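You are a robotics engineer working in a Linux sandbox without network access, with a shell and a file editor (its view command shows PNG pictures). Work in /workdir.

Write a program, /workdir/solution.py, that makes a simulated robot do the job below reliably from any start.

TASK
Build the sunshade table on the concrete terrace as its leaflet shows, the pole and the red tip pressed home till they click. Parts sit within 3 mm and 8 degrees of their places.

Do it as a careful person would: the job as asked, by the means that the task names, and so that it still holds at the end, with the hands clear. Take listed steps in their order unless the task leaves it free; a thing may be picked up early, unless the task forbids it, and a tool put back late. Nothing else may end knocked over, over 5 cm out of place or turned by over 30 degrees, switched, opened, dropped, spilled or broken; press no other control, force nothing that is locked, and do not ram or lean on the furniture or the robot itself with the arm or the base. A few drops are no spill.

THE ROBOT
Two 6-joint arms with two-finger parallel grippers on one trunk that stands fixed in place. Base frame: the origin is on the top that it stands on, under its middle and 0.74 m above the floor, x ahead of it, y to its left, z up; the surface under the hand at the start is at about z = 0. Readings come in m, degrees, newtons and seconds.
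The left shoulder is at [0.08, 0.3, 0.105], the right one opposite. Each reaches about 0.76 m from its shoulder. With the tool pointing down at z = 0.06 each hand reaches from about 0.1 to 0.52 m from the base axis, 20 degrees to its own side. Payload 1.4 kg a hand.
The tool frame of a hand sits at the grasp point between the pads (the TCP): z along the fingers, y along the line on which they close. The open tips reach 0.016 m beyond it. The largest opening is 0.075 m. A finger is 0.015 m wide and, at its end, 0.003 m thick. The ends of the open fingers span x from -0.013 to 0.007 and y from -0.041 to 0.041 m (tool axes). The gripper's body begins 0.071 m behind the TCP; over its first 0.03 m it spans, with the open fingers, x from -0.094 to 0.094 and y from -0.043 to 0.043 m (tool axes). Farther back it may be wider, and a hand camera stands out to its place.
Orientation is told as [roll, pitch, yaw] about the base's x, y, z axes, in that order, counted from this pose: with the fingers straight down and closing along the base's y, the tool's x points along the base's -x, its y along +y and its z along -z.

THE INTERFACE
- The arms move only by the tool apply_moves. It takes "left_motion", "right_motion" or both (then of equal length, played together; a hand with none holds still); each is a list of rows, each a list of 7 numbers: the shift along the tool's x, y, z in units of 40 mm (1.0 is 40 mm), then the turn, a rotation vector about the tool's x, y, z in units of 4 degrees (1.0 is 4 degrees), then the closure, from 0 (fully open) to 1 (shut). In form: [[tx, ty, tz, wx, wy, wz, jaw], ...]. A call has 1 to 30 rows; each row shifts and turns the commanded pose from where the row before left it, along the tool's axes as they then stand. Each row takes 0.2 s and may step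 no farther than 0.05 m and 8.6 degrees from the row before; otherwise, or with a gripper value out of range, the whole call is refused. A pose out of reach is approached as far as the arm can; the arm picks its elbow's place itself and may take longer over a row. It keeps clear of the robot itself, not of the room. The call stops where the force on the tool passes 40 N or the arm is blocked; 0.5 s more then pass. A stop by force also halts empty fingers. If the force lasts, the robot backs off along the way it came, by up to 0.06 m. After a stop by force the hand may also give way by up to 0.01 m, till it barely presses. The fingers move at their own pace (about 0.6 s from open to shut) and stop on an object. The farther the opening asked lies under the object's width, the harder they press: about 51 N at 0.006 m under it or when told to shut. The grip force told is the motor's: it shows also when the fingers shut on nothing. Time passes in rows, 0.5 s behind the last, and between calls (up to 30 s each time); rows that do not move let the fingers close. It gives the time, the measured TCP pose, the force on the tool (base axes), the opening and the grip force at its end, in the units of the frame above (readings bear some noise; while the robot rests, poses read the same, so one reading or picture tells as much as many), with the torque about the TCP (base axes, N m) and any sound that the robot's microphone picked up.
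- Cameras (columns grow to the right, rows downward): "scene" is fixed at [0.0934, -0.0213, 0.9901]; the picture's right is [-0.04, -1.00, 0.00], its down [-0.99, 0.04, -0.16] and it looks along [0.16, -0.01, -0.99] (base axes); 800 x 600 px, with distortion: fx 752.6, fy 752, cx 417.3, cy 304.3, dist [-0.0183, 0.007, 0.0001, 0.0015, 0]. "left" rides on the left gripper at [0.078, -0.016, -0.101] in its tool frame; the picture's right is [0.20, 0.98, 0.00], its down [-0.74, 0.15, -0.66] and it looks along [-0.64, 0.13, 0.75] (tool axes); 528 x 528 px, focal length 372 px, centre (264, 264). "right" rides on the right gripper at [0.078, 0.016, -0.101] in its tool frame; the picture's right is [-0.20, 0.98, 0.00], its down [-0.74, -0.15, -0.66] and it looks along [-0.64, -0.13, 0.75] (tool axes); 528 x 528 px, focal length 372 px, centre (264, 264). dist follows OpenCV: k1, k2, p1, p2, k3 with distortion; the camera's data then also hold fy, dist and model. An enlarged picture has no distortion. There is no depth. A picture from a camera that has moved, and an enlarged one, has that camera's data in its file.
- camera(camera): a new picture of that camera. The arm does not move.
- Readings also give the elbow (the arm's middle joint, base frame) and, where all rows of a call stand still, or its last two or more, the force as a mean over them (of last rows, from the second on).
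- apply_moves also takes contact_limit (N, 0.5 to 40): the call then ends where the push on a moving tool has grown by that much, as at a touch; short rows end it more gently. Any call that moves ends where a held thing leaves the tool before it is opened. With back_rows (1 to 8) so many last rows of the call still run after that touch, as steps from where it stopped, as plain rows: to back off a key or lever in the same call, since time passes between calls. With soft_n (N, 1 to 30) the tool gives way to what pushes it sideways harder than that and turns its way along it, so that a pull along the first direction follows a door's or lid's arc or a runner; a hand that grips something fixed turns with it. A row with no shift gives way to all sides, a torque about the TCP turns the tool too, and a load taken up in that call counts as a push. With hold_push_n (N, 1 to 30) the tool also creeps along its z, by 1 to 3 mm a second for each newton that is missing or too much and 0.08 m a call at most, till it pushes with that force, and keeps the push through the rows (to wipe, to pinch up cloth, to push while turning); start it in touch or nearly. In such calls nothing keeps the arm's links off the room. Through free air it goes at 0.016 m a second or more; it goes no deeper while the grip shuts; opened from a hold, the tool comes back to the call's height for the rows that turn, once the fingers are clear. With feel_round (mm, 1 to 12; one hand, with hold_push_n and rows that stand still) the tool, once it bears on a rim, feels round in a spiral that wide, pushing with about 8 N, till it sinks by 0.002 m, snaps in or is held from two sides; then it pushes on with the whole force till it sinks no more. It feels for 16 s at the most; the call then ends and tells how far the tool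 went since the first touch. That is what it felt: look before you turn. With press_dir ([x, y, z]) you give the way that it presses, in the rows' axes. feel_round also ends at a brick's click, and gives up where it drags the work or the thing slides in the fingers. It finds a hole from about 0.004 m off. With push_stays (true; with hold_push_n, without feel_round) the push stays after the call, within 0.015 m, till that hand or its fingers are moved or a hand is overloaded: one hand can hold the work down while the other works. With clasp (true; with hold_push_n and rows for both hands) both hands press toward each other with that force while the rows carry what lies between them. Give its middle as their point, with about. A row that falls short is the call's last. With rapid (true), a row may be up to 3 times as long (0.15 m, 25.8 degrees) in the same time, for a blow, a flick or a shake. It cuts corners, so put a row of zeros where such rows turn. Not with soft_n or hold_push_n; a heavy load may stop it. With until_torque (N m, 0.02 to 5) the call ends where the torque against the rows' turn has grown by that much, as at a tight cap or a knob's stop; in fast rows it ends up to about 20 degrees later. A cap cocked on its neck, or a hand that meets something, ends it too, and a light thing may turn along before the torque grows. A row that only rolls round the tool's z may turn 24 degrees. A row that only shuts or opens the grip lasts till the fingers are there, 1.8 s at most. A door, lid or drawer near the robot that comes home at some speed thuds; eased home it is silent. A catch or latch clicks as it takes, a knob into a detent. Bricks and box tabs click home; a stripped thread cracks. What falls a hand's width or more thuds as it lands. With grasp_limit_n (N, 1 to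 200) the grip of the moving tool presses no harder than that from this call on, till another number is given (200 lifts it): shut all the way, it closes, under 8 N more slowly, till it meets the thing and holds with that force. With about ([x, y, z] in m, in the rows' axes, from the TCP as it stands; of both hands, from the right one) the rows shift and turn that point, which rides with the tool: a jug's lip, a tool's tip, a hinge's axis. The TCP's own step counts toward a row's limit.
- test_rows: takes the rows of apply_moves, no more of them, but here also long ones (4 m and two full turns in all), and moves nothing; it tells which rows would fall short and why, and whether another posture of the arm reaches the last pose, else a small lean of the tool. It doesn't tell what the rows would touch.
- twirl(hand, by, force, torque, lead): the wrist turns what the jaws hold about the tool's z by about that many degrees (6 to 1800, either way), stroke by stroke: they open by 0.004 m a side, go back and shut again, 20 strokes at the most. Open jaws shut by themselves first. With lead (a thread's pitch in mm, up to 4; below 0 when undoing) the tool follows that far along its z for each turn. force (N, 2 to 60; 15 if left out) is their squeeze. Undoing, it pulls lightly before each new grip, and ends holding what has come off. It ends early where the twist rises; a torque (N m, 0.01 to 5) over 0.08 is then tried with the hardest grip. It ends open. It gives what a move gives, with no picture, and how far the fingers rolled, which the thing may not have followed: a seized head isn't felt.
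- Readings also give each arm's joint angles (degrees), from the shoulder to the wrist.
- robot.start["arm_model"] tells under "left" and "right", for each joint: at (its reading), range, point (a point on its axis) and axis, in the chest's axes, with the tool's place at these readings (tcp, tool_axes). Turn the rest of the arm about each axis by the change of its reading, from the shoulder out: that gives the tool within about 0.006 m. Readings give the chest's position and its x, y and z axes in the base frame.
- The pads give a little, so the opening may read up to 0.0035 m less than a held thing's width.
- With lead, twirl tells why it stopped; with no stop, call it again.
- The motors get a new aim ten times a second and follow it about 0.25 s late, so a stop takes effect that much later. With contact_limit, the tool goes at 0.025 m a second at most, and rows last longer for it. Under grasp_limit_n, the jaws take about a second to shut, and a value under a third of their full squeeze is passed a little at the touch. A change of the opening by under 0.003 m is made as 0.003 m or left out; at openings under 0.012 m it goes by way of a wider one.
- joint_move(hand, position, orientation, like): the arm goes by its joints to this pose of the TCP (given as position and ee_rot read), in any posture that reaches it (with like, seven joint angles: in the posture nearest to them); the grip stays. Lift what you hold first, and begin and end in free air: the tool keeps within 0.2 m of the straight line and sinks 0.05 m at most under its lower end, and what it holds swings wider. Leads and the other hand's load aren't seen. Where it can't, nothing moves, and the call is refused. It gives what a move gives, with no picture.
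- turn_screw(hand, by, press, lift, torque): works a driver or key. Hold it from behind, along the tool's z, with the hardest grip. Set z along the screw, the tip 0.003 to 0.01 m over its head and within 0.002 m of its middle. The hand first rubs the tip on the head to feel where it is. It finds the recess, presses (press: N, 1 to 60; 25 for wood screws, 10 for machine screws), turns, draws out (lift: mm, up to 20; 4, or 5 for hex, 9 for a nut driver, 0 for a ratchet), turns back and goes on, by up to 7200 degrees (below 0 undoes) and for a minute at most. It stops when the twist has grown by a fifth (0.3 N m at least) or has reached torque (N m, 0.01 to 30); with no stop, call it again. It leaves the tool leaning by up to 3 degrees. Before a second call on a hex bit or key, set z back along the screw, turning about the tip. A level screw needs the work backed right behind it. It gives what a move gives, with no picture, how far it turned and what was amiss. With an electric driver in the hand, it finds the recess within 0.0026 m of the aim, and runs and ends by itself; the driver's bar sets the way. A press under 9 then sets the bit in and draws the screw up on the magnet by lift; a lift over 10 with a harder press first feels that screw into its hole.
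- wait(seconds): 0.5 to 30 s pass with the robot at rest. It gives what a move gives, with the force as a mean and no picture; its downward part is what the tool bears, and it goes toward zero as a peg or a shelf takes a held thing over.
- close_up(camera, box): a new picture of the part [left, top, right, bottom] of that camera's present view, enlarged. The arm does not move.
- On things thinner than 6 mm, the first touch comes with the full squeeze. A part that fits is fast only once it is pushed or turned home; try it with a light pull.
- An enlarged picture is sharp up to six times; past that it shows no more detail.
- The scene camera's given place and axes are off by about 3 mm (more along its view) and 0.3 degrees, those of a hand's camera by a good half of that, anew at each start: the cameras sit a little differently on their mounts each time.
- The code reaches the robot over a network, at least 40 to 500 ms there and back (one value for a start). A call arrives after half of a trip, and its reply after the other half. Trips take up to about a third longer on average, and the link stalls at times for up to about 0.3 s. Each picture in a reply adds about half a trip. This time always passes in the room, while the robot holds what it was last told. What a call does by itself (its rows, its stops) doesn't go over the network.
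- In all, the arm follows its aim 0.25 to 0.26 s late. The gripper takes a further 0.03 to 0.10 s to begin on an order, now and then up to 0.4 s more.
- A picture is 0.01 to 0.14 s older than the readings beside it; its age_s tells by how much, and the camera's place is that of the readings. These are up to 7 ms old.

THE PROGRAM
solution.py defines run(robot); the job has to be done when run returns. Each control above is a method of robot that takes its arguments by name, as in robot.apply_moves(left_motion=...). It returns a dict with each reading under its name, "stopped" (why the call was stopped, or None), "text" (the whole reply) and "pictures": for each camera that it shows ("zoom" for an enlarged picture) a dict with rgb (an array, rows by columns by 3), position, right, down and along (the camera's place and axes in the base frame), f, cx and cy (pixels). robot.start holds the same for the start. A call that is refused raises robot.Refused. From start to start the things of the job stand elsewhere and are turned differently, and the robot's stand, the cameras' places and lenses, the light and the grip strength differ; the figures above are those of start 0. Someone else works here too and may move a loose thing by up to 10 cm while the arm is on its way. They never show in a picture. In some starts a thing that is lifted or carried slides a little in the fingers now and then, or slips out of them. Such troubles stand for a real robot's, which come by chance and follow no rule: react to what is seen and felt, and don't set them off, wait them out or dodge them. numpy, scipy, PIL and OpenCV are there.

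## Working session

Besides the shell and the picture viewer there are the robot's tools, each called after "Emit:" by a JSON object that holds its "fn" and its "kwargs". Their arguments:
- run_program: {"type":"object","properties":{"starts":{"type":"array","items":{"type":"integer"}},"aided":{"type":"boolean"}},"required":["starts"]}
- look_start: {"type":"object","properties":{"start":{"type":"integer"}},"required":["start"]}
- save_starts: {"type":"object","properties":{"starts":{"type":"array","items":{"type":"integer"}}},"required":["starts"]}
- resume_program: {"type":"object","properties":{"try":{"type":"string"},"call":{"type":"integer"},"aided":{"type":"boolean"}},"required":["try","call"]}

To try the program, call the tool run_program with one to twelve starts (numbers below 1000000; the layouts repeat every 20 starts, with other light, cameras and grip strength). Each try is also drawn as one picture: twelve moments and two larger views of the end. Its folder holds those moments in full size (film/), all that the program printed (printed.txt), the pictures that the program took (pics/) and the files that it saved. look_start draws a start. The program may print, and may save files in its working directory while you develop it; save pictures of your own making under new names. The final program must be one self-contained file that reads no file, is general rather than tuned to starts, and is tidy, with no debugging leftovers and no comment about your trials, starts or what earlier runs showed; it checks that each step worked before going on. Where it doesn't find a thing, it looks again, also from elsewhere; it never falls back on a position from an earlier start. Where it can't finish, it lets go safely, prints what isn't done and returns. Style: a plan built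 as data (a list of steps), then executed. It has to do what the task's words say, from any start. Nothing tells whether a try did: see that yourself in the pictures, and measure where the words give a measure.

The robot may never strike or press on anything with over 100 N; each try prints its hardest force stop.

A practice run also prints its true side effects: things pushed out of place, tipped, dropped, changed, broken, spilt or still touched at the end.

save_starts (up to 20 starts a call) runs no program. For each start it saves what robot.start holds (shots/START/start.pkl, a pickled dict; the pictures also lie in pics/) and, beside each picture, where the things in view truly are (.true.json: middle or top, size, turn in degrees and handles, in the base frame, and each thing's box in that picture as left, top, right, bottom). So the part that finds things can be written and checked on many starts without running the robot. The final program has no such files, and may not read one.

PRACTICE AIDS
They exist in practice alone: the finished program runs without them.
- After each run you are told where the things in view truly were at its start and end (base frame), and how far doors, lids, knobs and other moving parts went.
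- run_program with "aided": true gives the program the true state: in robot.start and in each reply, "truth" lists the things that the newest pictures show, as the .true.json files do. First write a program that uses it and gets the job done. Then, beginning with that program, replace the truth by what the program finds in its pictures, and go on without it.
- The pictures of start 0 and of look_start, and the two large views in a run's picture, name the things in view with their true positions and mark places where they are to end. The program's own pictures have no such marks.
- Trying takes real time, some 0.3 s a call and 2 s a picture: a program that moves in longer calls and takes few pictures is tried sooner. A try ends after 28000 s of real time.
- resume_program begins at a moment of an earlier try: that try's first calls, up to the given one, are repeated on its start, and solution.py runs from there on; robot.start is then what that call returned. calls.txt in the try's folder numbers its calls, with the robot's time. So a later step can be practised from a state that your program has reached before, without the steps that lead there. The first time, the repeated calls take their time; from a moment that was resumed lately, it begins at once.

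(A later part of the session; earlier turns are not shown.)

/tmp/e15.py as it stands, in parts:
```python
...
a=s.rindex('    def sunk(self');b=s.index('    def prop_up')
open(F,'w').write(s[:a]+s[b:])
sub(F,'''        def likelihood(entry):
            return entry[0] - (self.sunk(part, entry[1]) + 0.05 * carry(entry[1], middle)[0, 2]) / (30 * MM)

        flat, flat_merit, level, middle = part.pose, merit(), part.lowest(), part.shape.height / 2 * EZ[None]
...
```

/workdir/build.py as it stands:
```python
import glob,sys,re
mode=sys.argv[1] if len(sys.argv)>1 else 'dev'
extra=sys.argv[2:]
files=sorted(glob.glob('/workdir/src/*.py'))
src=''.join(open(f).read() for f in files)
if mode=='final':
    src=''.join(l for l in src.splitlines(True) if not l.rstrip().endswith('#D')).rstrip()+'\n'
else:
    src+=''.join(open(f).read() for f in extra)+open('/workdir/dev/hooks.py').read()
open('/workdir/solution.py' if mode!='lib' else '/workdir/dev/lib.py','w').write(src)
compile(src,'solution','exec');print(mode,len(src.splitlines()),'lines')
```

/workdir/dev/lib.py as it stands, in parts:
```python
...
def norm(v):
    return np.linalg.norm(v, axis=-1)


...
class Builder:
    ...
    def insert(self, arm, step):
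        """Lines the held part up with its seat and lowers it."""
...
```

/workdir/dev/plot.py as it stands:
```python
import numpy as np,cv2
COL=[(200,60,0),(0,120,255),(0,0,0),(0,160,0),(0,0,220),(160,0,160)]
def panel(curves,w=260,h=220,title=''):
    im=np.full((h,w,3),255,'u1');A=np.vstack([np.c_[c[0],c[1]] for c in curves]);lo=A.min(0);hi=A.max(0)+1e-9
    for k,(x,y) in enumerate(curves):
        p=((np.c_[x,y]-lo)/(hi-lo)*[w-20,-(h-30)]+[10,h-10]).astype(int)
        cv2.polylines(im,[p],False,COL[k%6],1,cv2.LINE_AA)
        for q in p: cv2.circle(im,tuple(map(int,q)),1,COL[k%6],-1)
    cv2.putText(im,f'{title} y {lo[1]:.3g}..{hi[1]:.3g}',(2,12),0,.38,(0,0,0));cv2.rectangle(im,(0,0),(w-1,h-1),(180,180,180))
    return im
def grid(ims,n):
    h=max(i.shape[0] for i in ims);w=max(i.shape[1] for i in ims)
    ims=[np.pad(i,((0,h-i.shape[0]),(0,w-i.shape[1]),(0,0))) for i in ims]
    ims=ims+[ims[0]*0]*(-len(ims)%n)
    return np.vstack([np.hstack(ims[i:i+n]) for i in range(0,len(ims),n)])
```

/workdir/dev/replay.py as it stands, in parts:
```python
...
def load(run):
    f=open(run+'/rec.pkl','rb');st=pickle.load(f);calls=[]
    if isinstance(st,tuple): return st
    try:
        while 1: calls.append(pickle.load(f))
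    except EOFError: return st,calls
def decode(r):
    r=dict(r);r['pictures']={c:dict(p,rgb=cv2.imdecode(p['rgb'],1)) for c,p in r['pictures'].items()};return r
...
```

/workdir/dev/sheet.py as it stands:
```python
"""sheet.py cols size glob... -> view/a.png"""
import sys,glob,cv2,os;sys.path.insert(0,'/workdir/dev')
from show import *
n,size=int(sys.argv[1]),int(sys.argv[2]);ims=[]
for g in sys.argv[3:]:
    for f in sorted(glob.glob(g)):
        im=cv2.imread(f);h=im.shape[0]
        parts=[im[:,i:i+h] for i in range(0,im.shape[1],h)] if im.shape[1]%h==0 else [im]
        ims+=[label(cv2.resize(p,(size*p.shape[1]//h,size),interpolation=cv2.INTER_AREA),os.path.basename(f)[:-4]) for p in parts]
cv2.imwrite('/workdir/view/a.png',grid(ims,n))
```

View /workdir/view/a.png

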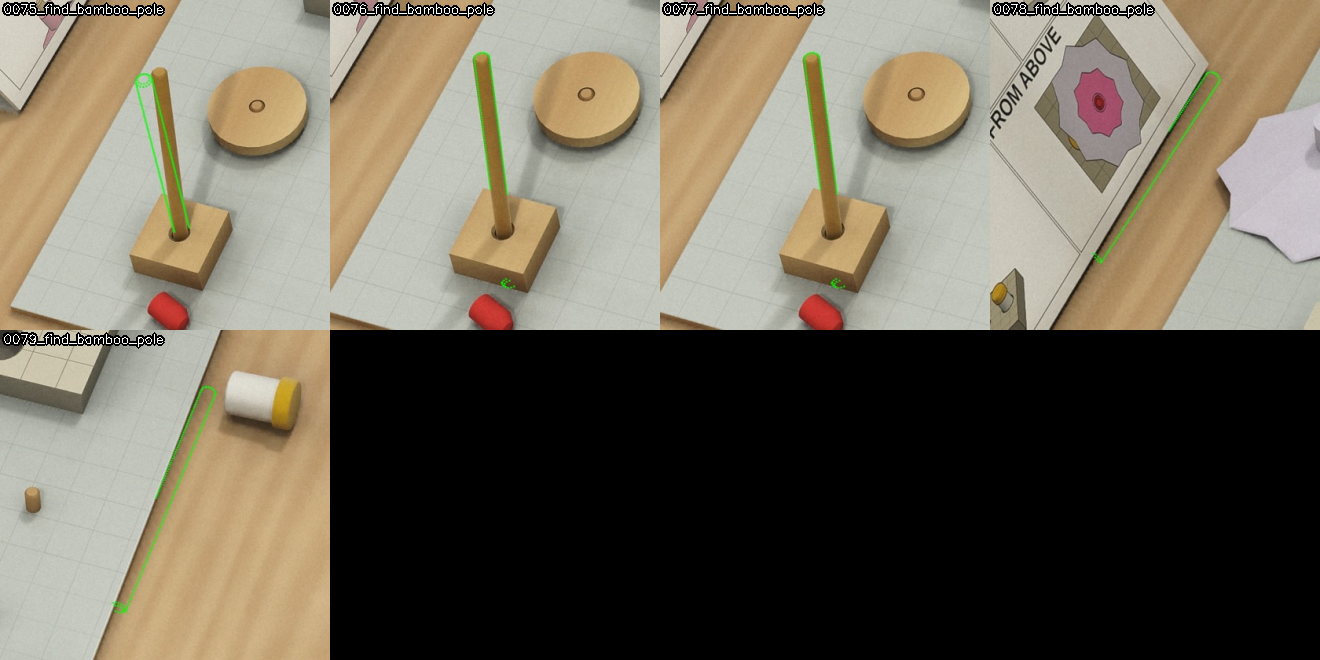

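```bash
cd /workdir && grep -E '^\[7(1[0-9]|2[0-9]|30)\]' runs/023_start33/trace.txt | cut -c1-150; cat dev/tr.py; python3 dev/tr.py runs/023_start33 'sunshade tip' 712 731 | cut -c1-200; python3 dev/sheet.py 3 400 runs/023_start33/snap/{0667,0714}*
```

```text
[710] glide [ 0.5  0.4 -1.3] [ 0.9 -0.7  0.3] [-1.   1.   2.7]
[711] glide [ 0.5  0.3 -1.5] [ 0.9 -0.6  0.1] [0.3 0.9 4.5]
[712] glide [ 0.5  0.2 -0.4] [ 0.9 -0.5  0.4] [-1.9  0.3  2.1]
[716] press 6 [330.8 -71.6 164.3] [ 0.9 -1.1  7.1]
[717] press 9 [330.1 -70.8 162.6] [-2.1 -0.6  6.3]
[718] press 12 [330.3 -70.1 161.3] [-0.4 -0.4 10.5]
[719] press 15 [331.2 -69.1 157.4] [ 1.5 -0.1 12.9]
[720] relax [ 0.6 -0.1 13.5] [-1.4  1.4  0.3] [331.1 -69.2 157.3]
[722] relax [-2.6  0.3  1.6] [-0.6  0.4  0.1] [331.9 -70.8 159.7]
[724] relax [-0.1 -0.7  1.8] [-0.8  0.1  0. ] [330.1 -71.2 160.2]
[726] glide [ 0.  0. 42.] [0. 0. 0.] [ 0.  -0.7 -1. ]
[727] glide [ 1.1 -1.  31.8] [-0.5 -0.3 -0.1] [-0.4 -0.2 -1. ]
[728] glide [ 1.6 -1.3 15.3] [-0.9 -0.5 -0.1] [-1.2 -0.2 -0.7]
[729] glide [ 1.4 -0.8  1.2] [-1.1 -0.6 -0.1] [-3.1  1.8 -1.6]
[730] glide [ 0.8 -0.   0.9] [-0.9 -0.5 -0.1] [-1.   1.3 -1.6]
"""tr.py run name a b: true place of a thing beside the readings"""
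import sys;sys.path.insert(0,'dev')
from replay import *
np.set_printoptions(precision=1,suppress=True,linewidth=200)
st,calls=load(sys.argv[1])
for i in range(int(sys.argv[3]),int(sys.argv[4])):
    n,k,r=calls[i];t=[t for t in r.get('truth') or [] if sys.argv[2] in t['name']]
    h=[x for x in k if 'motion' in x]
    s='%d %s'%(i+1,n[:5])
    if h:
        h=h[0][:-7];s+=' %s %d %s %s F%s'%(h[0],len(k[h+'_motion']),np.array(r[h+'_position'])*1e3,np.delete(r[h+'_joint angles'],2),np.array(r[h+'_wrist_force']))
    else: s+=' '+k.get('camera','')
    print(s,*[('T',[round(x*1e3) for x in t['centre']],t['tilt']) for t in t])
713 close right ('T', [330, -80, 164], 1)
714 close right ('T', [330, -80, 164], 1)
715 apply l 1 [333.2 -84.  175.7] [ 39.5  29.2  68.6  62.   30.  -73.6] F[-0.5  0.7  3.4] ('T', [330, -80, 164], 0)
716 apply l 4 [333.7 -82.9 173.7] [ 39.4  29.2  68.9  61.9  30.3 -73.7] F[ 0.9 -1.1  7.1] ('T', [330, -80, 163], 0)
717 apply l 5 [333.1 -82.1 171.9] [ 39.4  29.3  69.   62.2  30.4 -73.9] F[-2.1 -0.6  6.3] ('T', [330, -80, 162], 0)
718 apply l 5 [331.8 -82.5 170.5] [ 39.6  29.3  69.2  62.1  30.5 -73.6] F[-0.4 -0.4 10.5] ('T', [330, -80, 161], 0)
719 apply l 4 [333.1 -81.3 166.5] [ 39.5  29.5  69.4  62.2  31.2 -73.5] F[ 1.5 -0.1 12.9] ('T', [330, -80, 158], 1)
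720 apply l 4 [332.6 -81.7 166.4] [ 39.6  29.5  69.4  62.2  31.2 -73.5] F[ 0.6 -0.1 13.5] ('T', [330, -80, 158], 1)
721 apply l 3 [334.2 -82.6 169.1] [ 39.5  29.2  69.6  61.3  31.  -73.4] F[-1.2 -0.8  0.4] ('T', [330, -80, 158], 1)
722 apply l 4 [334.4 -82.5 169.1] [ 39.5  29.2  69.6  61.3  31.  -73.4] F[-2.6  0.3  1.6] ('T', [330, -80, 158], 1)
723 apply l 1 [331.6 -83.4 169.6] [ 39.7  29.2  69.4  61.7  30.8 -73.2] F[ 0.8 -2.   2.7] ('T', [329, -80, 158], 1)
724 apply l 4 [331.5 -83.7 169.5] [ 39.7  29.3  69.4  61.7  30.8 -73.2] F[-0.1 -0.7  1.8] ('T', [329, -80, 158], 1)
725 apply l 1 [331.6 -84.  169.5] [ 39.8  29.4  69.3  61.7  30.6 -73.5] F[-1.1  0.7  0.9] ('T', [329, -80, 158], 1)
726 apply l 1 [329.2 -80.1 160.9] [ 39.8  29.7  70.   62.7  31.6 -73.2] F[ 0.  -0.7 -1. ] ('T', [329, -80, 158], 1)
727 apply l 2 [328.7 -78.6 171. ] [ 39.8  30.2  66.7  66.1  31.8 -73.3] F[-0.4 -0.2 -1. ] ('T', [329, -80, 158], 0)
728 apply l 2 [327.8 -78.3 187.4] [ 39.9  31.   61.6  70.7  32.  -73.2] F[-1.2 -0.2 -0.7] ('T', [329, -80, 158], 1)
729 apply l 2 [328.3 -78.3 201.4] [ 39.9  32.3  56.1  75.1  32.  -73.2] F[-3.1  1.8 -1.6] ('T', [329, -80, 158], 1)
730 apply l 1 [329.1 -79.  201.8] [ 39.8  32.3  56.1  74.8  32.  -73.1] F[-1.   1.3 -1.6] ('T', [329, -80, 158], 1)
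731 apply l 30 [335.9 464.4 353.4] [-32.4 -35.4 111.9  22.9  85.   -7. ] F[0.  0.2 1.3] ('T', [329, -80, 158], 1)
```

View /workdir/view/a.png

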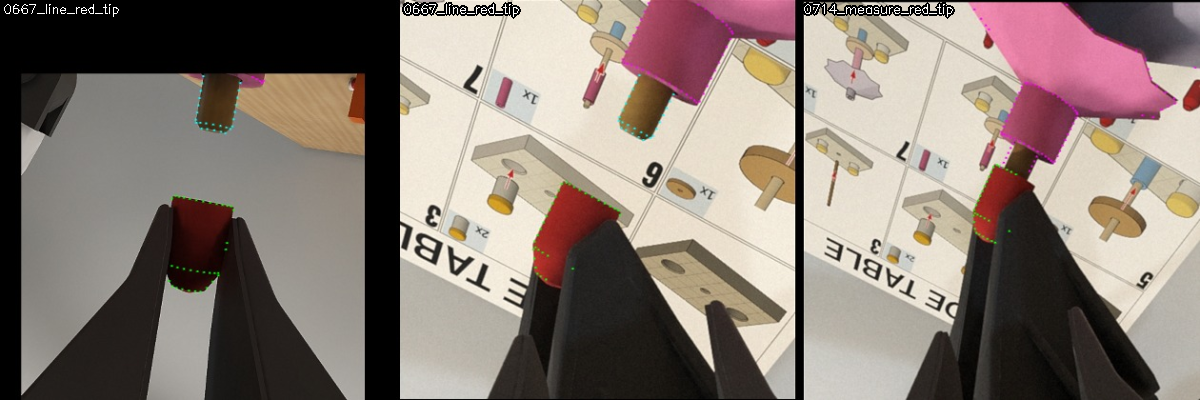

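```bash
cd /workdir && cat > dev/jump.py <<'EOF'
"""things that moved by over 15 mm between two sightings with no hand near"""
import sys,glob;sys.path.insert(0,'dev')
from replay import *
import numpy as np
np.set_printoptions(precision=0,suppress=True,linewidth=200)
for run in sys.argv[1:]:
    try: st,calls=load(run)
    except Exception as e: continue
    last={};near={};hands=[]
    for i,(n,k,r) in enumerate(calls):
        if 'left_position' in r: hands=[np.array(r[h+'_position']) for h in ('left','right')]
        for nm,v in last.items():
            if hands and min(np.linalg.norm(h-v) for h in hands)<.075: near[nm]=True
        T=r.get('truth') or []
        for t in T:
            nm=t['name']
            if nm=='toy stool': continue
            v=np.array(t['centre'])
            if nm in last and np.linalg.norm(v-last[nm])>.015 and not near.get(nm) and abs(v[2]-last[nm][2])<.008 and v[2]<.09: print(run[5:],i+1,nm,last[nm]*1e3,(v-last[nm])*1e3,t['tilt'])
            last[nm]=v;near[nm]=bool(hands) and min(np.linalg.norm(h-v) for h in hands)<.075
EOF
python3 dev/jump.py runs/01[5-9]* runs/02[0-2]* runs/023_start{20,22,23,24,26,27,28,29,32,33} 2>&1 | head -50; grep -v -E 'cal |joints allow|propped' runs/023_start32/log.txt | cut -c1-150 | tail -75 | head -62
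```

```text
018_start0 944 concrete terrace [425.  33.  56.] [-25. -17.   5.] 87
018_start2 242 large canopy [ 330. -197.   27.] [-78. -17.   0.] 0
018_start5 122 small canopy [ 295. -236.   20.] [-32.  56.   0.] 0
020_start19 119 large canopy [ 380. -247.   27.] [-31.  26.   0.] 0
022_start0 298 bamboo pole [381. 442.   4.] [ 46. 108.   0.] 90
022_start0 299 bamboo pole [427. 550.   4.] [18. 43.  0.] 90
022_start15 321 bamboo pole [458.  98.  10.] [ 42. -10.  -6.] 90
022_start6 348 sunshade tip [370. 287.   7.] [16.  2.  0.] 88
023_start28 52 large canopy [380. -97.  27.] [-20.  23.   0.] 0
[756 184s]   support small canopy 0.93 0.84 105
[756 184s]   in hand [-0.2 -0.1  0.5] [-0.2 -0.  -0.1] width 16.9
[759 186s]   outcomes [(4, array([ 0. , -0.2]))]
[759 187s]   line up [-0.3  1.3 13. ] tilt [ 0.  -0.2] drift [-0.8  0.2  0. ] ways [-169.    93.5] [[93, 100], [91, 92]]
[783 187s]   entered, left 0.1
[785 187s]   support small canopy 0.81 1.00 54
[785 187s]   measured [ 0.1 -0.7 20.8] tilt [0.1 0.6] turn 2.0
[790 187s]   lowered, left -0.4 drop 0 lever 80
[799 192s]   support small canopy 0.90 0.94 76
[799 192s]   measured [-0.   0.3 -0.4] tilt [-0.3 -0.2] turn 0.3
[799 192s]   TRUE small canopy [  1.   1. 132.] {'yaw': 30.0, 'tilt': 0} terrace [330. -80.  15.] {'yaw': -90.0, 'tilt': 0}
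[799 192s] ===== red tip onto the pole
[802 194s]   review large canopy [-0.1  0.4 -0.3] turn 0.4
[802 194s]   support large canopy 1.00 0.90 126
[803 195s]   review small canopy [-0.3  0.6 -1.4] turn 0.2
[803 195s]   support small canopy 0.87 1.00 138
[805 195s] terrace [0. 0. 0.] 0.0 deg 0.96 156
[805 197s] plan red tip left 19.9
[805 200s]   via [260. 180.   6.] [0. 0. 1.] left 19.7, onward 8.1
[805 213s]   via [320. 100.   6.] [0. 0. 1.] left 18.8, onward 8.1
[809 215s]   relook [-2.6  1.1 -0.1]
[809 215s]   support red tip 0.81 0.54 54
[819 215s]   gripped left width 13.2 of 13.6 left -0.7
[825 215s]   support red tip 0.90 0.53 38
[825 215s]   in hand [ 0.1  0.  -0.1] [-0.1  0.   0.1] width 13.2
[827 216s]   support red tip 0.89 0.37 37
[827 216s]   in hand [-0.1  0.   0.2] [ 0.  0. -0.] width 13.2
[858 217s] terrace [0. 0. 0.] -0.0 deg 0.96 154
[858 219s] plan red tip right 4.1
[863 220s]   relook [ 0.2  1.5 -0.2]
[863 220s]   support red tip 0.79 0.85 66
[871 220s]   gripped right width 13.2 of 14.0 left -1.2
[879 220s]   support red tip 0.42 0.77 50
[879 220s]   support red tip 0.56 0.63 48
[879 221s]   support red tip 0.66 0.79 66
[879 221s]   support red tip 0.72 0.75 73
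[879 221s]   in hand [ 8.8  0.9 -7.7] [  0.5 -32.6  -0.1] width 13.2
[879 221s] TROUBLE the red tip sits badly in the fingers
[881 221s] ===== red tip onto the pole
[883 223s] terrace [0. 0. 0.] -0.0 deg 0.96 154
[883 223s] TROUBLE the red tip sits badly in the fingers
[885 223s] ===== red tip onto the pole
[888 224s]   support red tip 0.65 0.67 72
[888 224s]   support red tip 0.54 0.66 73
[888 225s]   support red tip 0.73 0.77 64
[888 225s]   support red tip 0.54 0.89 43
[888 225s]   in hand [-0.1 -0.2  0.3] [0.4 0.  0.1] width 13.2
[909 226s]   review large canopy [-0.   0.4 -0.4] turn 0.4
[909 226s]   support large canopy 1.00 0.89 126
[910 227s]   review small canopy [-0.4  0.4 -0.9] turn 0.1
[910 227s]   support small canopy 0.88 1.00 140
[912 227s] terrace [ 0. -0.  0.] 0.0 deg 1.00 154
[912 227s] gone red tip 0.08 0.11 81
[913 229s]   support red tip 0.80 0.91 77
[913 229s]   at red tip [ -51.1 -242.6   13. ] tilt 89.7 err [-0.   0.3  0. ] true tilt 90
[913 231s] plan red tip right 25.5
[918 242s]   relook [-0.6 -2.   0. ]
[918 242s]   support red tip 0.83 0.78 54
[925 242s]   gripped right width 13.4 of 14.0 left -0.3
[931 242s]   support red tip 0.76 0.63 34
[931 242s]   in hand [ 1.2 -0.1  0.1] [ 0.1 -0.  -0.1] width 13.4
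[935 244s]   support red tip 0.87 0.29 34
```

```bash
cd /workdir && python3 dev/tr.py runs/023_start32 'sunshade tip' 868 880 | cut -c1-200; cat > dev/t37.py <<'EOF'
import sys,glob,os;sys.path.insert(0,'dev')
import lib,snapshot
from lib import *
from replay import *
from show import *
ims=[]
for run,i in ('runs/023_start32',878),('runs/023_start32',862),('runs/022_start15',1233):
    st,calls=load(run);p=decode(calls[i][2])['pictures']['zoom'];im=p['rgb'][...,::-1]
    ims.append(cv2.resize((255*(im/255.)**.55).astype('u1'),(660,660),interpolation=cv2.INTER_CUBIC))
ims.append(cv2.resize(cv2.imread('runs/023_start32/snap/0863_before_red_tip.jpg'),(660,660)))
cv2.imwrite('view/a.png',grid(ims,2))
EOF
python3 dev/t37.py
```

```text
869 apply r 2 [324.4  77.7  27.5] [54.1 38.4 75.  49.6 86.4 -4. ] F[0.3 0.1 0.1] ('T', [319, 99, 17], 0)
870 apply r 1 [323.9  77.1  21.6] [54.1 38.6 76.  48.6 86.4 -3.9] F[-0.4 -0.2  0.4] ('T', [319, 99, 17], 0)
871 apply r 1 [322.9  77.   19.3] [54.1 38.6 76.5 48.  86.1 -4. ] F[ 0.3 -0.2  0.4] ('T', [317, 100, 17], 1)
872 apply r 1 [321.1  74.2  20.5] [54.1 38.6 76.1 49.3 86.1 -4. ] F[-0.9 -1.3 -0.2] ('T', [315, 97, 17], 1)
873 apply r 1 [323.4  78.1  25.4] [54.1 38.6 75.  49.6 86.1 -3.9] F[ 0.2 -1.2  0.4] ('T', [318, 100, 23], 1)
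874 apply r 2 [322.7  76.3  30.7] [54.1 38.7 73.7 51.5 86.1 -4. ] F[-0.3 -0.8  0. ] ('T', [317, 99, 27], 1)
875 apply r 1 [322.7  76.8  35.7] [54.1 38.7 72.5 52.8 86.1 -4. ] F[-0.9 -0.2 -0.6] ('T', [317, 99, 32], 1)
876 apply r 1 [323.   76.6  36.1] [54.  38.6 72.5 52.7 86.1 -4. ] F[-0.5 -0.3 -0.3] ('T', [317, 99, 33], 1)
877 apply r 1 [322.7  76.6  36.6] [54.  38.7 72.3 53.  86.1 -4. ] F[-0.3  0.3 -0.7] ('T', [317, 99, 33], 1)
878 apply r 1 [322.9  77.3  37.8] [54.1 38.5 72.4 52.9 86.1 -4. ] F[-1.   0.2 -0.2] ('T', [317, 100, 34], 1)
879 close right ('T', [317, 100, 35], 1)
880 apply l 3 [297.  495.4 357.5] [-39.1 -42.  119.4  15.5  90.7   0.1] F[ 0.3 -0.1 -0.7] ('T', [317, 100, 35], 1)
```

View /workdir/view/a.png

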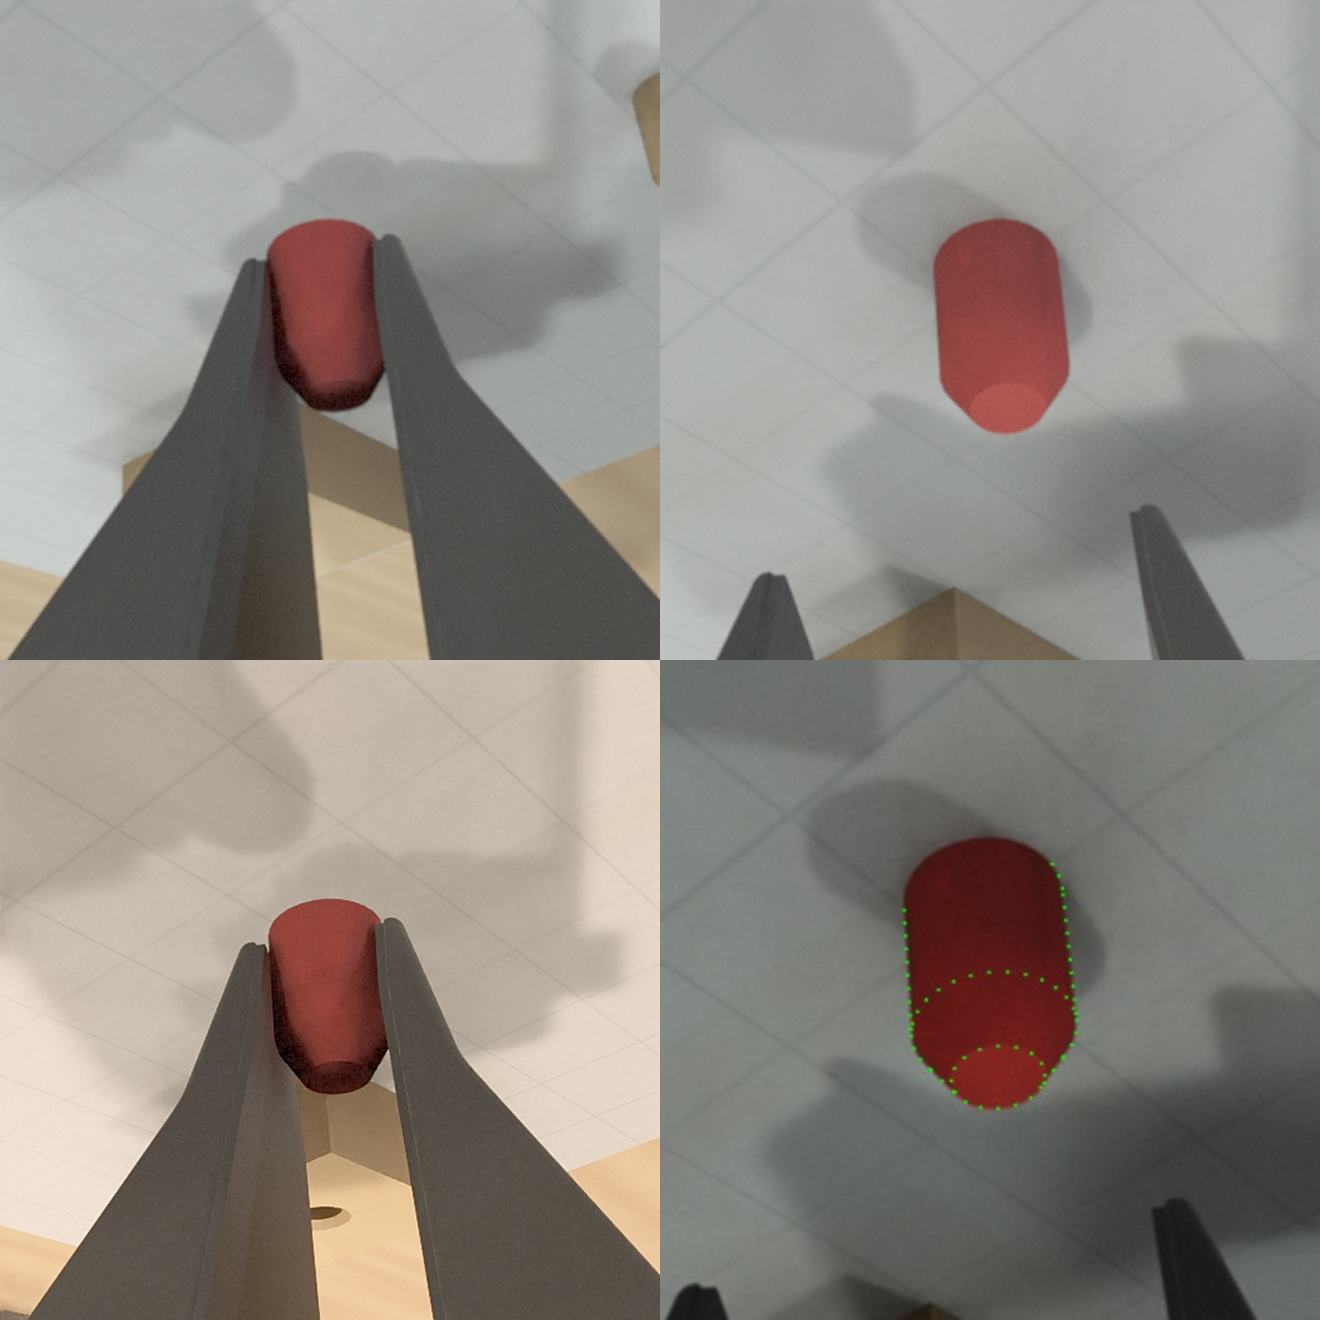

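```bash
cd /workdir && wc -l src/* && cat src/00_head* src/10_math* src/20_shapes* src/25_kit*
```

```text
    23 src/00_head.py
    86 src/10_math.py
   137 src/20_shapes.py
   144 src/25_kit.py
   212 src/30_vision.py
    73 src/40_chain.py
   263 src/42_arm.py
   109 src/50_room.py
   184 src/60_setup.py
   183 src/65_find.py
   209 src/70_grasp.py
   248 src/75_sight.py
   264 src/80_build.py
  2135 total
"""Builds the toy sunshade table on its terrace, step by step as the leaflet shows.

Everything is measured in pictures: the scene camera finds the things, the hand cameras
calibrate the arms on the terrace and line each part up with its seat.  Lengths are in
metres and angles in radians unless a name says otherwise.
"""
from collections import Counter, namedtuple
from contextlib import suppress

import cv2
import numpy as np
from scipy.optimize import least_squares
from scipy.spatial.transform import Rotation

MM = 1e-3
DEG = np.pi / 180
HANDS = ('left', 'right')
EX, EY, EZ = np.eye(3)


class Trouble(Exception):
    """An attempt at a step did not work."""


# ---------------------------------------------------------------- poses

def norm(v):
    return np.linalg.norm(v, axis=-1)


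def unit(v):
    return v / (norm(v)[..., None] + 1e-12)


def turn(vector):
    return Rotation.from_rotvec(vector).as_matrix()


def turn_of(matrix):
    return Rotation.from_matrix(matrix).as_rotvec()


def about(axis, angle):
    """Rotations about the x (0), y (1) or z (2) axis."""
    i, j = (axis + 1) % 3, (axis + 2) % 3
    out = np.zeros(np.shape(angle) + (3, 3))
    out[..., axis, axis] = 1
    out[..., i, i] = out[..., j, j] = np.cos(angle)
    out[..., j, i] = np.sin(angle)
    out[..., i, j] = -np.sin(angle)
    return out


def pose(rotation=np.eye(3), place=(0, 0, 0)):
    shape = np.broadcast_shapes(np.shape(rotation)[:-2], np.shape(place)[:-1])
    out = np.zeros(shape + (4, 4))
    out[..., :3, :3], out[..., :3, 3], out[..., 3, 3] = rotation, place, 1
    return out


def shift(x=0.0, y=0.0, z=0.0):
    return pose(place=np.stack(np.broadcast_arrays(x, y, z), -1))


def spin(angle):
    return pose(about(2, angle))


def twist(x):
    return pose(turn(x[..., 3:]), x[..., :3])


def inverse(frame):
    return np.linalg.inv(frame)


def carry(frame, points):
    """Points (n, 3) given in a frame, or in each of many frames, in the parent's axes."""
    return points @ np.swapaxes(frame[..., :3, :3], -1, -2) + frame[..., None, :3, 3]


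def aligning(a, b):
    """The smallest rotation that takes direction a to direction b."""
    axis = np.cross(a, b)
    return turn(unit(axis) * np.arctan2(norm(axis), np.dot(a, b)))


def heading(v):
    return np.arctan2(v[..., 1], v[..., 0])


def wrap(angle, period=2 * np.pi):
    return (angle + period / 2) % period - period / 2


def combine(*values):
    """All combinations of the given values, as one flat array for each."""
    return [a.ravel() for a in np.meshgrid(*values, indexing='ij')]


def tool_reading(reply, hand):
    tilt = Rotation.from_euler('xyz', reply[hand + '_ee_rot'], degrees=True).as_matrix()
    return pose(tilt @ about(1, np.pi), reply[hand + '_position'])


def camera_reading(picture):
    axes = np.column_stack([picture[k] for k in ('right', 'down', 'along')])
    return pose(turn(turn_of(axes)), picture['position'])


# ---------------------------------------------------------------- shapes
# An edge is a row: point, direction, and 1 for a thin dark line or 0 for a step in colour.

def segment(a, b, spacing, thin=0):
    a, b = np.asarray(a, float), np.asarray(b, float)
    n = max(2, int(norm(b - a) / spacing))
    along = (np.arange(n)[:, None] + 0.5) / n
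    return np.c_[a + along * (b - a), np.tile(unit(b - a), (n, 1)), np.full(n, thin)]


def loop(corners, spacing, thin=0):
    return np.vstack([segment(a, b, spacing, thin) for a, b in zip(corners, np.roll(corners, -1, 0))])


def circle(radius, z, y=0.0, spacing=2.5 * MM):
    n = int(np.clip(2 * np.pi * radius / spacing, 8, 48))
    c, s = np.cos(np.arange(n) * 2 * np.pi / n), np.sin(np.arange(n) * 2 * np.pi / n)
    return np.c_[radius * c, y + radius * s, np.full(n, z), -s, c, np.zeros((n, 2))]


class Box:
    """A block between two corners (mm); its upper rim and any marks show as edges."""

    colours = ()

    def __init__(self, low, high, spacing=4, marks=()):
        self.low, self.high = np.array(low) * MM, np.array(high) * MM
        (x0, y0, _), (x1, y1, z) = self.low, self.high
        rim = loop([(x0, y0, z), (x1, y0, z), (x1, y1, z), (x0, y1, z)], spacing * MM)
        self.fixed_edges = np.vstack([rim, *marks])
        self.skin = np.transpose(combine(*zip(self.low, self.high)))

    def distance(self, points):
        out = np.maximum(self.low - points, points - self.high)
        return norm(np.maximum(out, 0)) + np.minimum(out.max(-1), 0)

    def inside(self, points, depth):
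        return np.maximum(self.low - points, points - self.high).max(-1) < -depth

    def edges(self, eye):
        return self.fixed_edges


class Lathe:
    """A round thing on its z axis; its profile and the rings that show are (radius, height) in mm.

    colours are (name, from, to) bands of height.  With star, it has that polygon as its lowest rim.
    """

    def __init__(self, profile, rings=(), colours=(), star=None):
        self.profile = np.array(profile) * MM
        self.radius, self.height = self.profile.max(0)
        self.low = np.array([-self.radius, -self.radius, 0])
        self.high = np.array([self.radius, self.radius, self.height])
        self.border = np.vstack([(0, 0), self.profile, (0, self.height)])
        self.sides = list(zip(self.profile[:-1], self.profile[1:]))
        self.rings = np.vstack([circle(*ring, spacing=1.5 * MM) for ring in np.array(rings or profile) * MM])
        self.bores = 2 * norm(self.rings[:, :2]) < self.width(self.rings[:, 2]) - 2 * MM
        self.star = np.zeros((0, 7))
        if star is not None:
            self.star, self.sides = loop(np.array(star) * MM, 3 * MM), self.sides[-1:]
        spacing = max(3 * MM, self.radius / 6)
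        nodes = np.vstack([segment((*a, 0), (*b, 0), spacing)[:, :2]
                           for a, b in zip(self.border[:-1], self.border[1:])])
        self.skin = np.vstack([circle(r, z, spacing=spacing)[:, :3] for r, z in nodes])
        self.colours = [(name, self.skin[(self.skin[:, 2] >= a * MM) & (self.skin[:, 2] <= b * MM)])
                        for name, a, b in colours]

    def width(self, z):
        return 2 * np.interp(z, self.profile[:, 1], self.profile[:, 0], left=-1, right=-1)

    def distance(self, points):
        r, z = np.hypot(points[..., 0], points[..., 1]), points[..., 2]
        nearest = np.inf
        for (r0, z0), (dr, dz) in zip(self.border, np.diff(self.border, axis=0)):
            t = np.clip(((r - r0) * dr + (z - z0) * dz) / (dr * dr + dz * dz), 0, 1)
            nearest = np.minimum(nearest, np.hypot(r - r0 - t * dr, z - z0 - t * dz))
        return np.where(2 * r < self.width(z), -nearest, nearest)

    def inside(self, points, depth):
        return self.distance(points) < -depth

    def edges(self, eye):
        edge_on = abs(eye[2] - self.rings[:, 2]) < 0.25 * norm(eye[:2])
        out = [self.star, self.rings[~(edge_on & (self.bores | (self.rings[:, :2] @ eye[:2] < 0)))]]
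        for (r0, z0), (r1, z1) in self.sides:
            if z1 - z0 < 2 * MM:
                continue
            ratio = (r0 + (r1 - r0) * (eye[2] - z0) / (z1 - z0)) / (norm(eye[:2]) + 1e-9)
            for sign in (-1, 1) if abs(ratio) < 1 else ():
                way = about(2, heading(eye) + sign * np.arccos(ratio))[:, 0]
                out.append(segment(r0 * way + z0 * EZ, r1 * way + z1 * EZ, 1.5 * MM))
        return np.vstack(out)


class Thing:
    """A shape at a pose in the base frame."""

    def __init__(self, name, shape, frame=None):
        self.name, self.shape, self.pose = name, shape, frame

    @property
    def middle(self):
        return carry(self.pose, (self.shape.low + self.shape.high)[None] / 2)[0]

    def gap(self, centres, radii, weights=1, limit=60 * MM):
        """The least weighted clearance, up to a limit, of each set of balls from this thing."""
        local = carry(inverse(self.pose), centres)
        gaps = np.maximum(self.shape.low - local, local - self.shape.high).max(-1) - radii
        near = gaps < limit
        gaps[near] = self.shape.distance(local[near]) - np.broadcast_to(radii, near.shape)[near]
        return np.minimum((gaps * weights).min(-1), limit)

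    def hides(self, eye, points):
        local = carry(inverse(self.pose), np.vstack([eye, points]))
        rays = local[1:] - local[0] + 1e-12
        ends = (np.array([self.shape.low, self.shape.high])[:, None] - local[0]) / rays
        first, last = np.maximum(ends.min(0).max(1), 0), np.minimum(ends.max(0).min(1), 1)
        hit = first < last
        along = first[hit, None] + (last - first)[hit, None] * np.linspace(0.02, 0.98, 20)
        hit[hit] = self.shape.inside(local[0] + along[..., None] * rays[hit, None], 0.15 * MM).any(1)
        return hit


class Balls:
    """Balls (rows of centre and radius) that stand for an arm."""

    def __init__(self, balls):
        self.centres, self.radii = balls[:, :3], balls[:, 3]

    def hides(self, eye, points):
        to, rays = self.centres - eye, points - eye
        along = np.clip(rays @ to.T / (rays ** 2).sum(1)[:, None], 0, 1)
        miss = norm(along[..., None] * rays[:, None] - to)
        return (miss < self.radii + 0.8 * MM)[:, norm(to) > self.radii + 8 * MM].any(1)


# ---------------------------------------------------------------- the kit
# The terrace and what stands about it are given in the frame of the site: on the table
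# under the terrace's middle, x toward the leaflet, y along the work board.

COLOURS = {  # hue and its spread in degrees, least and most saturation
    'yellow': (46, 10, 0.56, 2), 'white': (0, 400, -0.02, 0.3), 'wood': (36, 12, 0.33, 0.85), 'blue': (207, 25, 0.25, 2),
    'pink': (339, 17, 0.26, 0.8), 'lavender': (305, 80, 0.008, 0.22), 'red': (4, 15, 0.52, 2)}
SURFACES = ('table', 'board', 'terrace')
DECK = 24 * MM
POLE_TOP = 157 * MM
WELL = 48 * MM
POINTS = 9
BORE = 4.45
HUB = 8.95


def terrace_marks():
    lines = [segment((x, -67 * MM, DECK), (x, 67 * MM, DECK), 4 * MM, 1) for x in np.arange(-40, 41, 20) * MM]
    lines += [segment((-52 * MM, y, DECK), (52 * MM, y, DECK), 4 * MM, 1) for y in np.arange(-50, 51, 20) * MM]
    lines, rims = np.vstack(lines), []
    for y, radius in (-WELL, 13.7 * MM), (0, 5.8 * MM), (WELL, 13.7 * MM):
        lines = lines[np.hypot(lines[:, 0], lines[:, 1] - y) > radius + 3 * MM]
        rims.append(circle(radius, DECK, y))
    return rims + [lines]


def canopy(radius, notch_height, shoulder, height, colour):
    angles = np.arange(2 * POINTS) * np.pi / POINTS
    radii = np.tile([radius, 0.87 * radius], POINTS)
    star = np.c_[radii * np.cos(angles), radii * np.sin(angles), np.tile([0.7, notch_height], POINTS)]
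    return Lathe([(radius, 0.5), (0.87 * radius, notch_height - 0.3), (HUB, shoulder), (HUB, height)],
                 [(HUB, shoulder), (HUB, height), (BORE, height)], [(colour, 3, height + 1)], star)


def tube(radius, height, colour):
    rings = [(r, z) for r in (BORE, radius) for z in (0, height)]
    return Lathe([(radius, 0), (radius, height)], rings, [(colour, -1, height + 1)])


TERRACE = Box((-55, -70, 6), (55, 70, 24), marks=terrace_marks())
BOARD = Box((-110, -300, 0), (130, 300, 6), 10)
STAND = Box((35, 222, 6), (75, 262, 24))
PEG = Lathe([(3.5, 0), (3.5, 10)])
PEGS = (-50, 135, 6), (-50, 205, 6), (50, 150, 6)
BOARD_COLOUR = np.array([186, 186, 172])
TABLE = Box((-2000, -2000, -50), (2000, 2000, 0), 1000)
WALL = Box((370, -2000, 0), (500, 2000, 2000), 1000)
POOLSIDE = Box((-90, -800, 0), (200, -480, 95), 1000)
OTHER_LEAFLET = Box((130, -1200, 0), (500, -440, 280), 1000)
LEAFLET = Box((0, -210, -3), (305, 210, 0), 8)
LEAFLET_ROOM = Box((-5, -220, -15), (312, 220, 4), 1000)
LEAFLET_SLOPE = 60 * DEG
CLUTTER = Box((140, -500, 0), (700, 500, 60), 1000)
ARM_FOOT = Box((-50, -130, 0), (50, 130, 58), 1000)
BOOM = Box((-300, -55, 0), (55, 55, 1000), 1000)


# holds: (height on the part's axis, place along the fingers) in mm, best first.  squeeze: grip force in N.
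# leans: the tilts in degrees at which it can rest.  period: the turn in degrees after which it looks the same.
# two_way: both ends are alike.  holder: where the board keeps it, in mm.
Kind = namedtuple('Kind', 'name shape holds squeeze leans period two_way holder', defaults=(10, False, None))

STOOL = Kind('stool', Lathe([(10.9, 0), (12, 1.2), (12, 28.9), (14, 29), (14, 35.5), (12.5, 37)],
                   [(12, 1.2), (12, 28.9), (14, 29), (13.6, 36.3)], [('white', -1, 27), ('yellow', 29.5, 38)]),
             [(33, 7), (33, 10), (14, 7)], 20, (0, 86, 180))
POLE = Kind('bamboo pole', Lathe([(3, 0), (4, 1), (4, 146), (3, 147)], colours=[('wood', -1, 148)]),
            [(134, 5), (110, 13)], 40, (90, 0), holder=(55, 242, 10))
SHORT_SLEEVE = Kind('short blue sleeve', tube(8, 30, 'blue'), [(21, 7), (21, 11), (21, 13)], 12, (0, 90), two_way=True)
LONG_SLEEVE = Kind('long pink sleeve', tube(8, 50, 'pink'), [(40, 7), (38, 11), (38, 13)], 12, (0, 90), two_way=True)
TABLE_TOP = Kind('round table top', tube(27.8, 8, 'wood'), [(4, 10), (6, 13)], 20, (0,), two_way=True, holder=(50, 150, 11))
LARGE_CANOPY = Kind('large canopy', canopy(64, 3.4, 25.6, 42.3, 'lavender'), [(37, 9), (38, 12)], 12, (0,), 360 // POINTS)
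SMALL_CANOPY = Kind('small canopy', canopy(34, 2, 13.5, 28.3, 'pink'), [(23, 9), (24, 12)], 12, (0,), 360 // POINTS)
TIP = Kind('red tip', Lathe([(7, 0), (7, 15), (3.9, 20), (1, 21)], [(4.3, 0), (7, 0), (7, 15), (3.9, 20)], [('red', -1, 22)]),
           [(11, 12), (9, 13), (8, 15), (13, 12), (12, 14.5)], 20, (0, 90))


class Part(Thing):
    """A part of the kit; seat is its pose on the terrace once it is built in."""

    def __init__(self, kind):
        super().__init__(kind.name, kind.shape)
        self.kind, self.seat, self.clicked, self.last_foot = kind, None, False, np.zeros(3)

    def lose(self):
        self.pose, self.last_foot = None, self.pose[:3, 3]

    def ends(self, frame):
        """A pose, and the same with its ends swapped; neither if it would stand on its head."""
        swapped = frame @ shift(z=self.shape.height) @ pose(about(1, np.pi))
        return [end for end in (frame, swapped) if end[2, 2] > -0.5]

    @property
    def pivot(self):
        """The frame that it rocks about: at its foot if it stands, else at its middle."""
        return self.pose if self.pose[2, 2] > 0.7 else pose(self.pose[:3, :3], self.middle)

    @property
    def size(self):
        return norm(self.shape.high - self.shape.low)

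    def lowest(self, frames=None):
        """The height of its lowest point, at its own pose or at others."""
        return carry(self.pose if frames is None else frames, self.shape.skin)[..., 2].min(-1)

    def resting(self):
        """Its poses at rest on the level z = 0, with its middle over the origin."""
        frames = []
        for lean in self.kind.leans:
            period = (180 if self.kind.two_way else 360) if lean % 180 else self.kind.period
            turns = np.arange(0, period, 4 if self.size > 0.09 else 10) * DEG
            leaning = pose(about(1, lean * DEG)) @ shift(z=-self.shape.height / 2)
            frames += list(shift(z=-self.lowest(leaning)) @ spin(turns) @ leaning)
        return np.array(frames)

    def leeway(self, shift_mm, tilt_deg):
        """Play for a fit: shifts along the base's axes, tilts and, for a canopy, its turn."""
        return [play([self], self.pivot, 0, (tilt_deg, tilt_deg, 4 * (self.kind.period > 10))),
                play([self], pose(place=self.middle), shift_mm, 0)]

    def rockings(self, pivot, tilts):
        """Its pose, and that pose with its axis tilted every way about a point by each of some degrees."""
        tilt, way = combine(np.array(tilts) * DEG, np.arange(0, 360, 45) * DEG)
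        hinge = pose(self.pose[:3, :3], pivot)
        return np.array([self.pose, *(hinge @ spin(way) @ pose(about(1, tilt)) @ spin(-way) @ inverse(hinge) @ self.pose)])


# ---------------------------------------------------------------- the plan
# seat: y and z of the part's foot on the terrace, in mm.  mouth: the foot's height when the fit begins.
# on_pole: it goes over the pole, not into the terrace.  press: it has to be pressed till it clicks, with up to so many N.

Step = namedtuple('Step', 'name kind seat mouth on_pole press', defaults=(False, 0))

PLAN = [
    Step('stool into the left well', STOOL, (48, 10.5), 24),
    Step('stool into the right well', STOOL, (-48, 10.5), 24),
    Step('pole into the terrace', POLE, (0, 10), 24, press=39),
    Step('short sleeve onto the pole', SHORT_SLEEVE, (0, 24), 157, on_pole=True),
    Step('table top onto the pole', TABLE_TOP, (0, 54), 157, on_pole=True),
    Step('long sleeve onto the pole', LONG_SLEEVE, (0, 62), 157, on_pole=True),
    Step('large canopy onto the pole', LARGE_CANOPY, (0, 88), 133, on_pole=True),
    Step('small canopy onto the pole', SMALL_CANOPY, (0, 118), 145, on_pole=True),
    Step('red tip onto the pole', TIP, (0, 147.5), 157, on_pole=True, press=24),
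]
```

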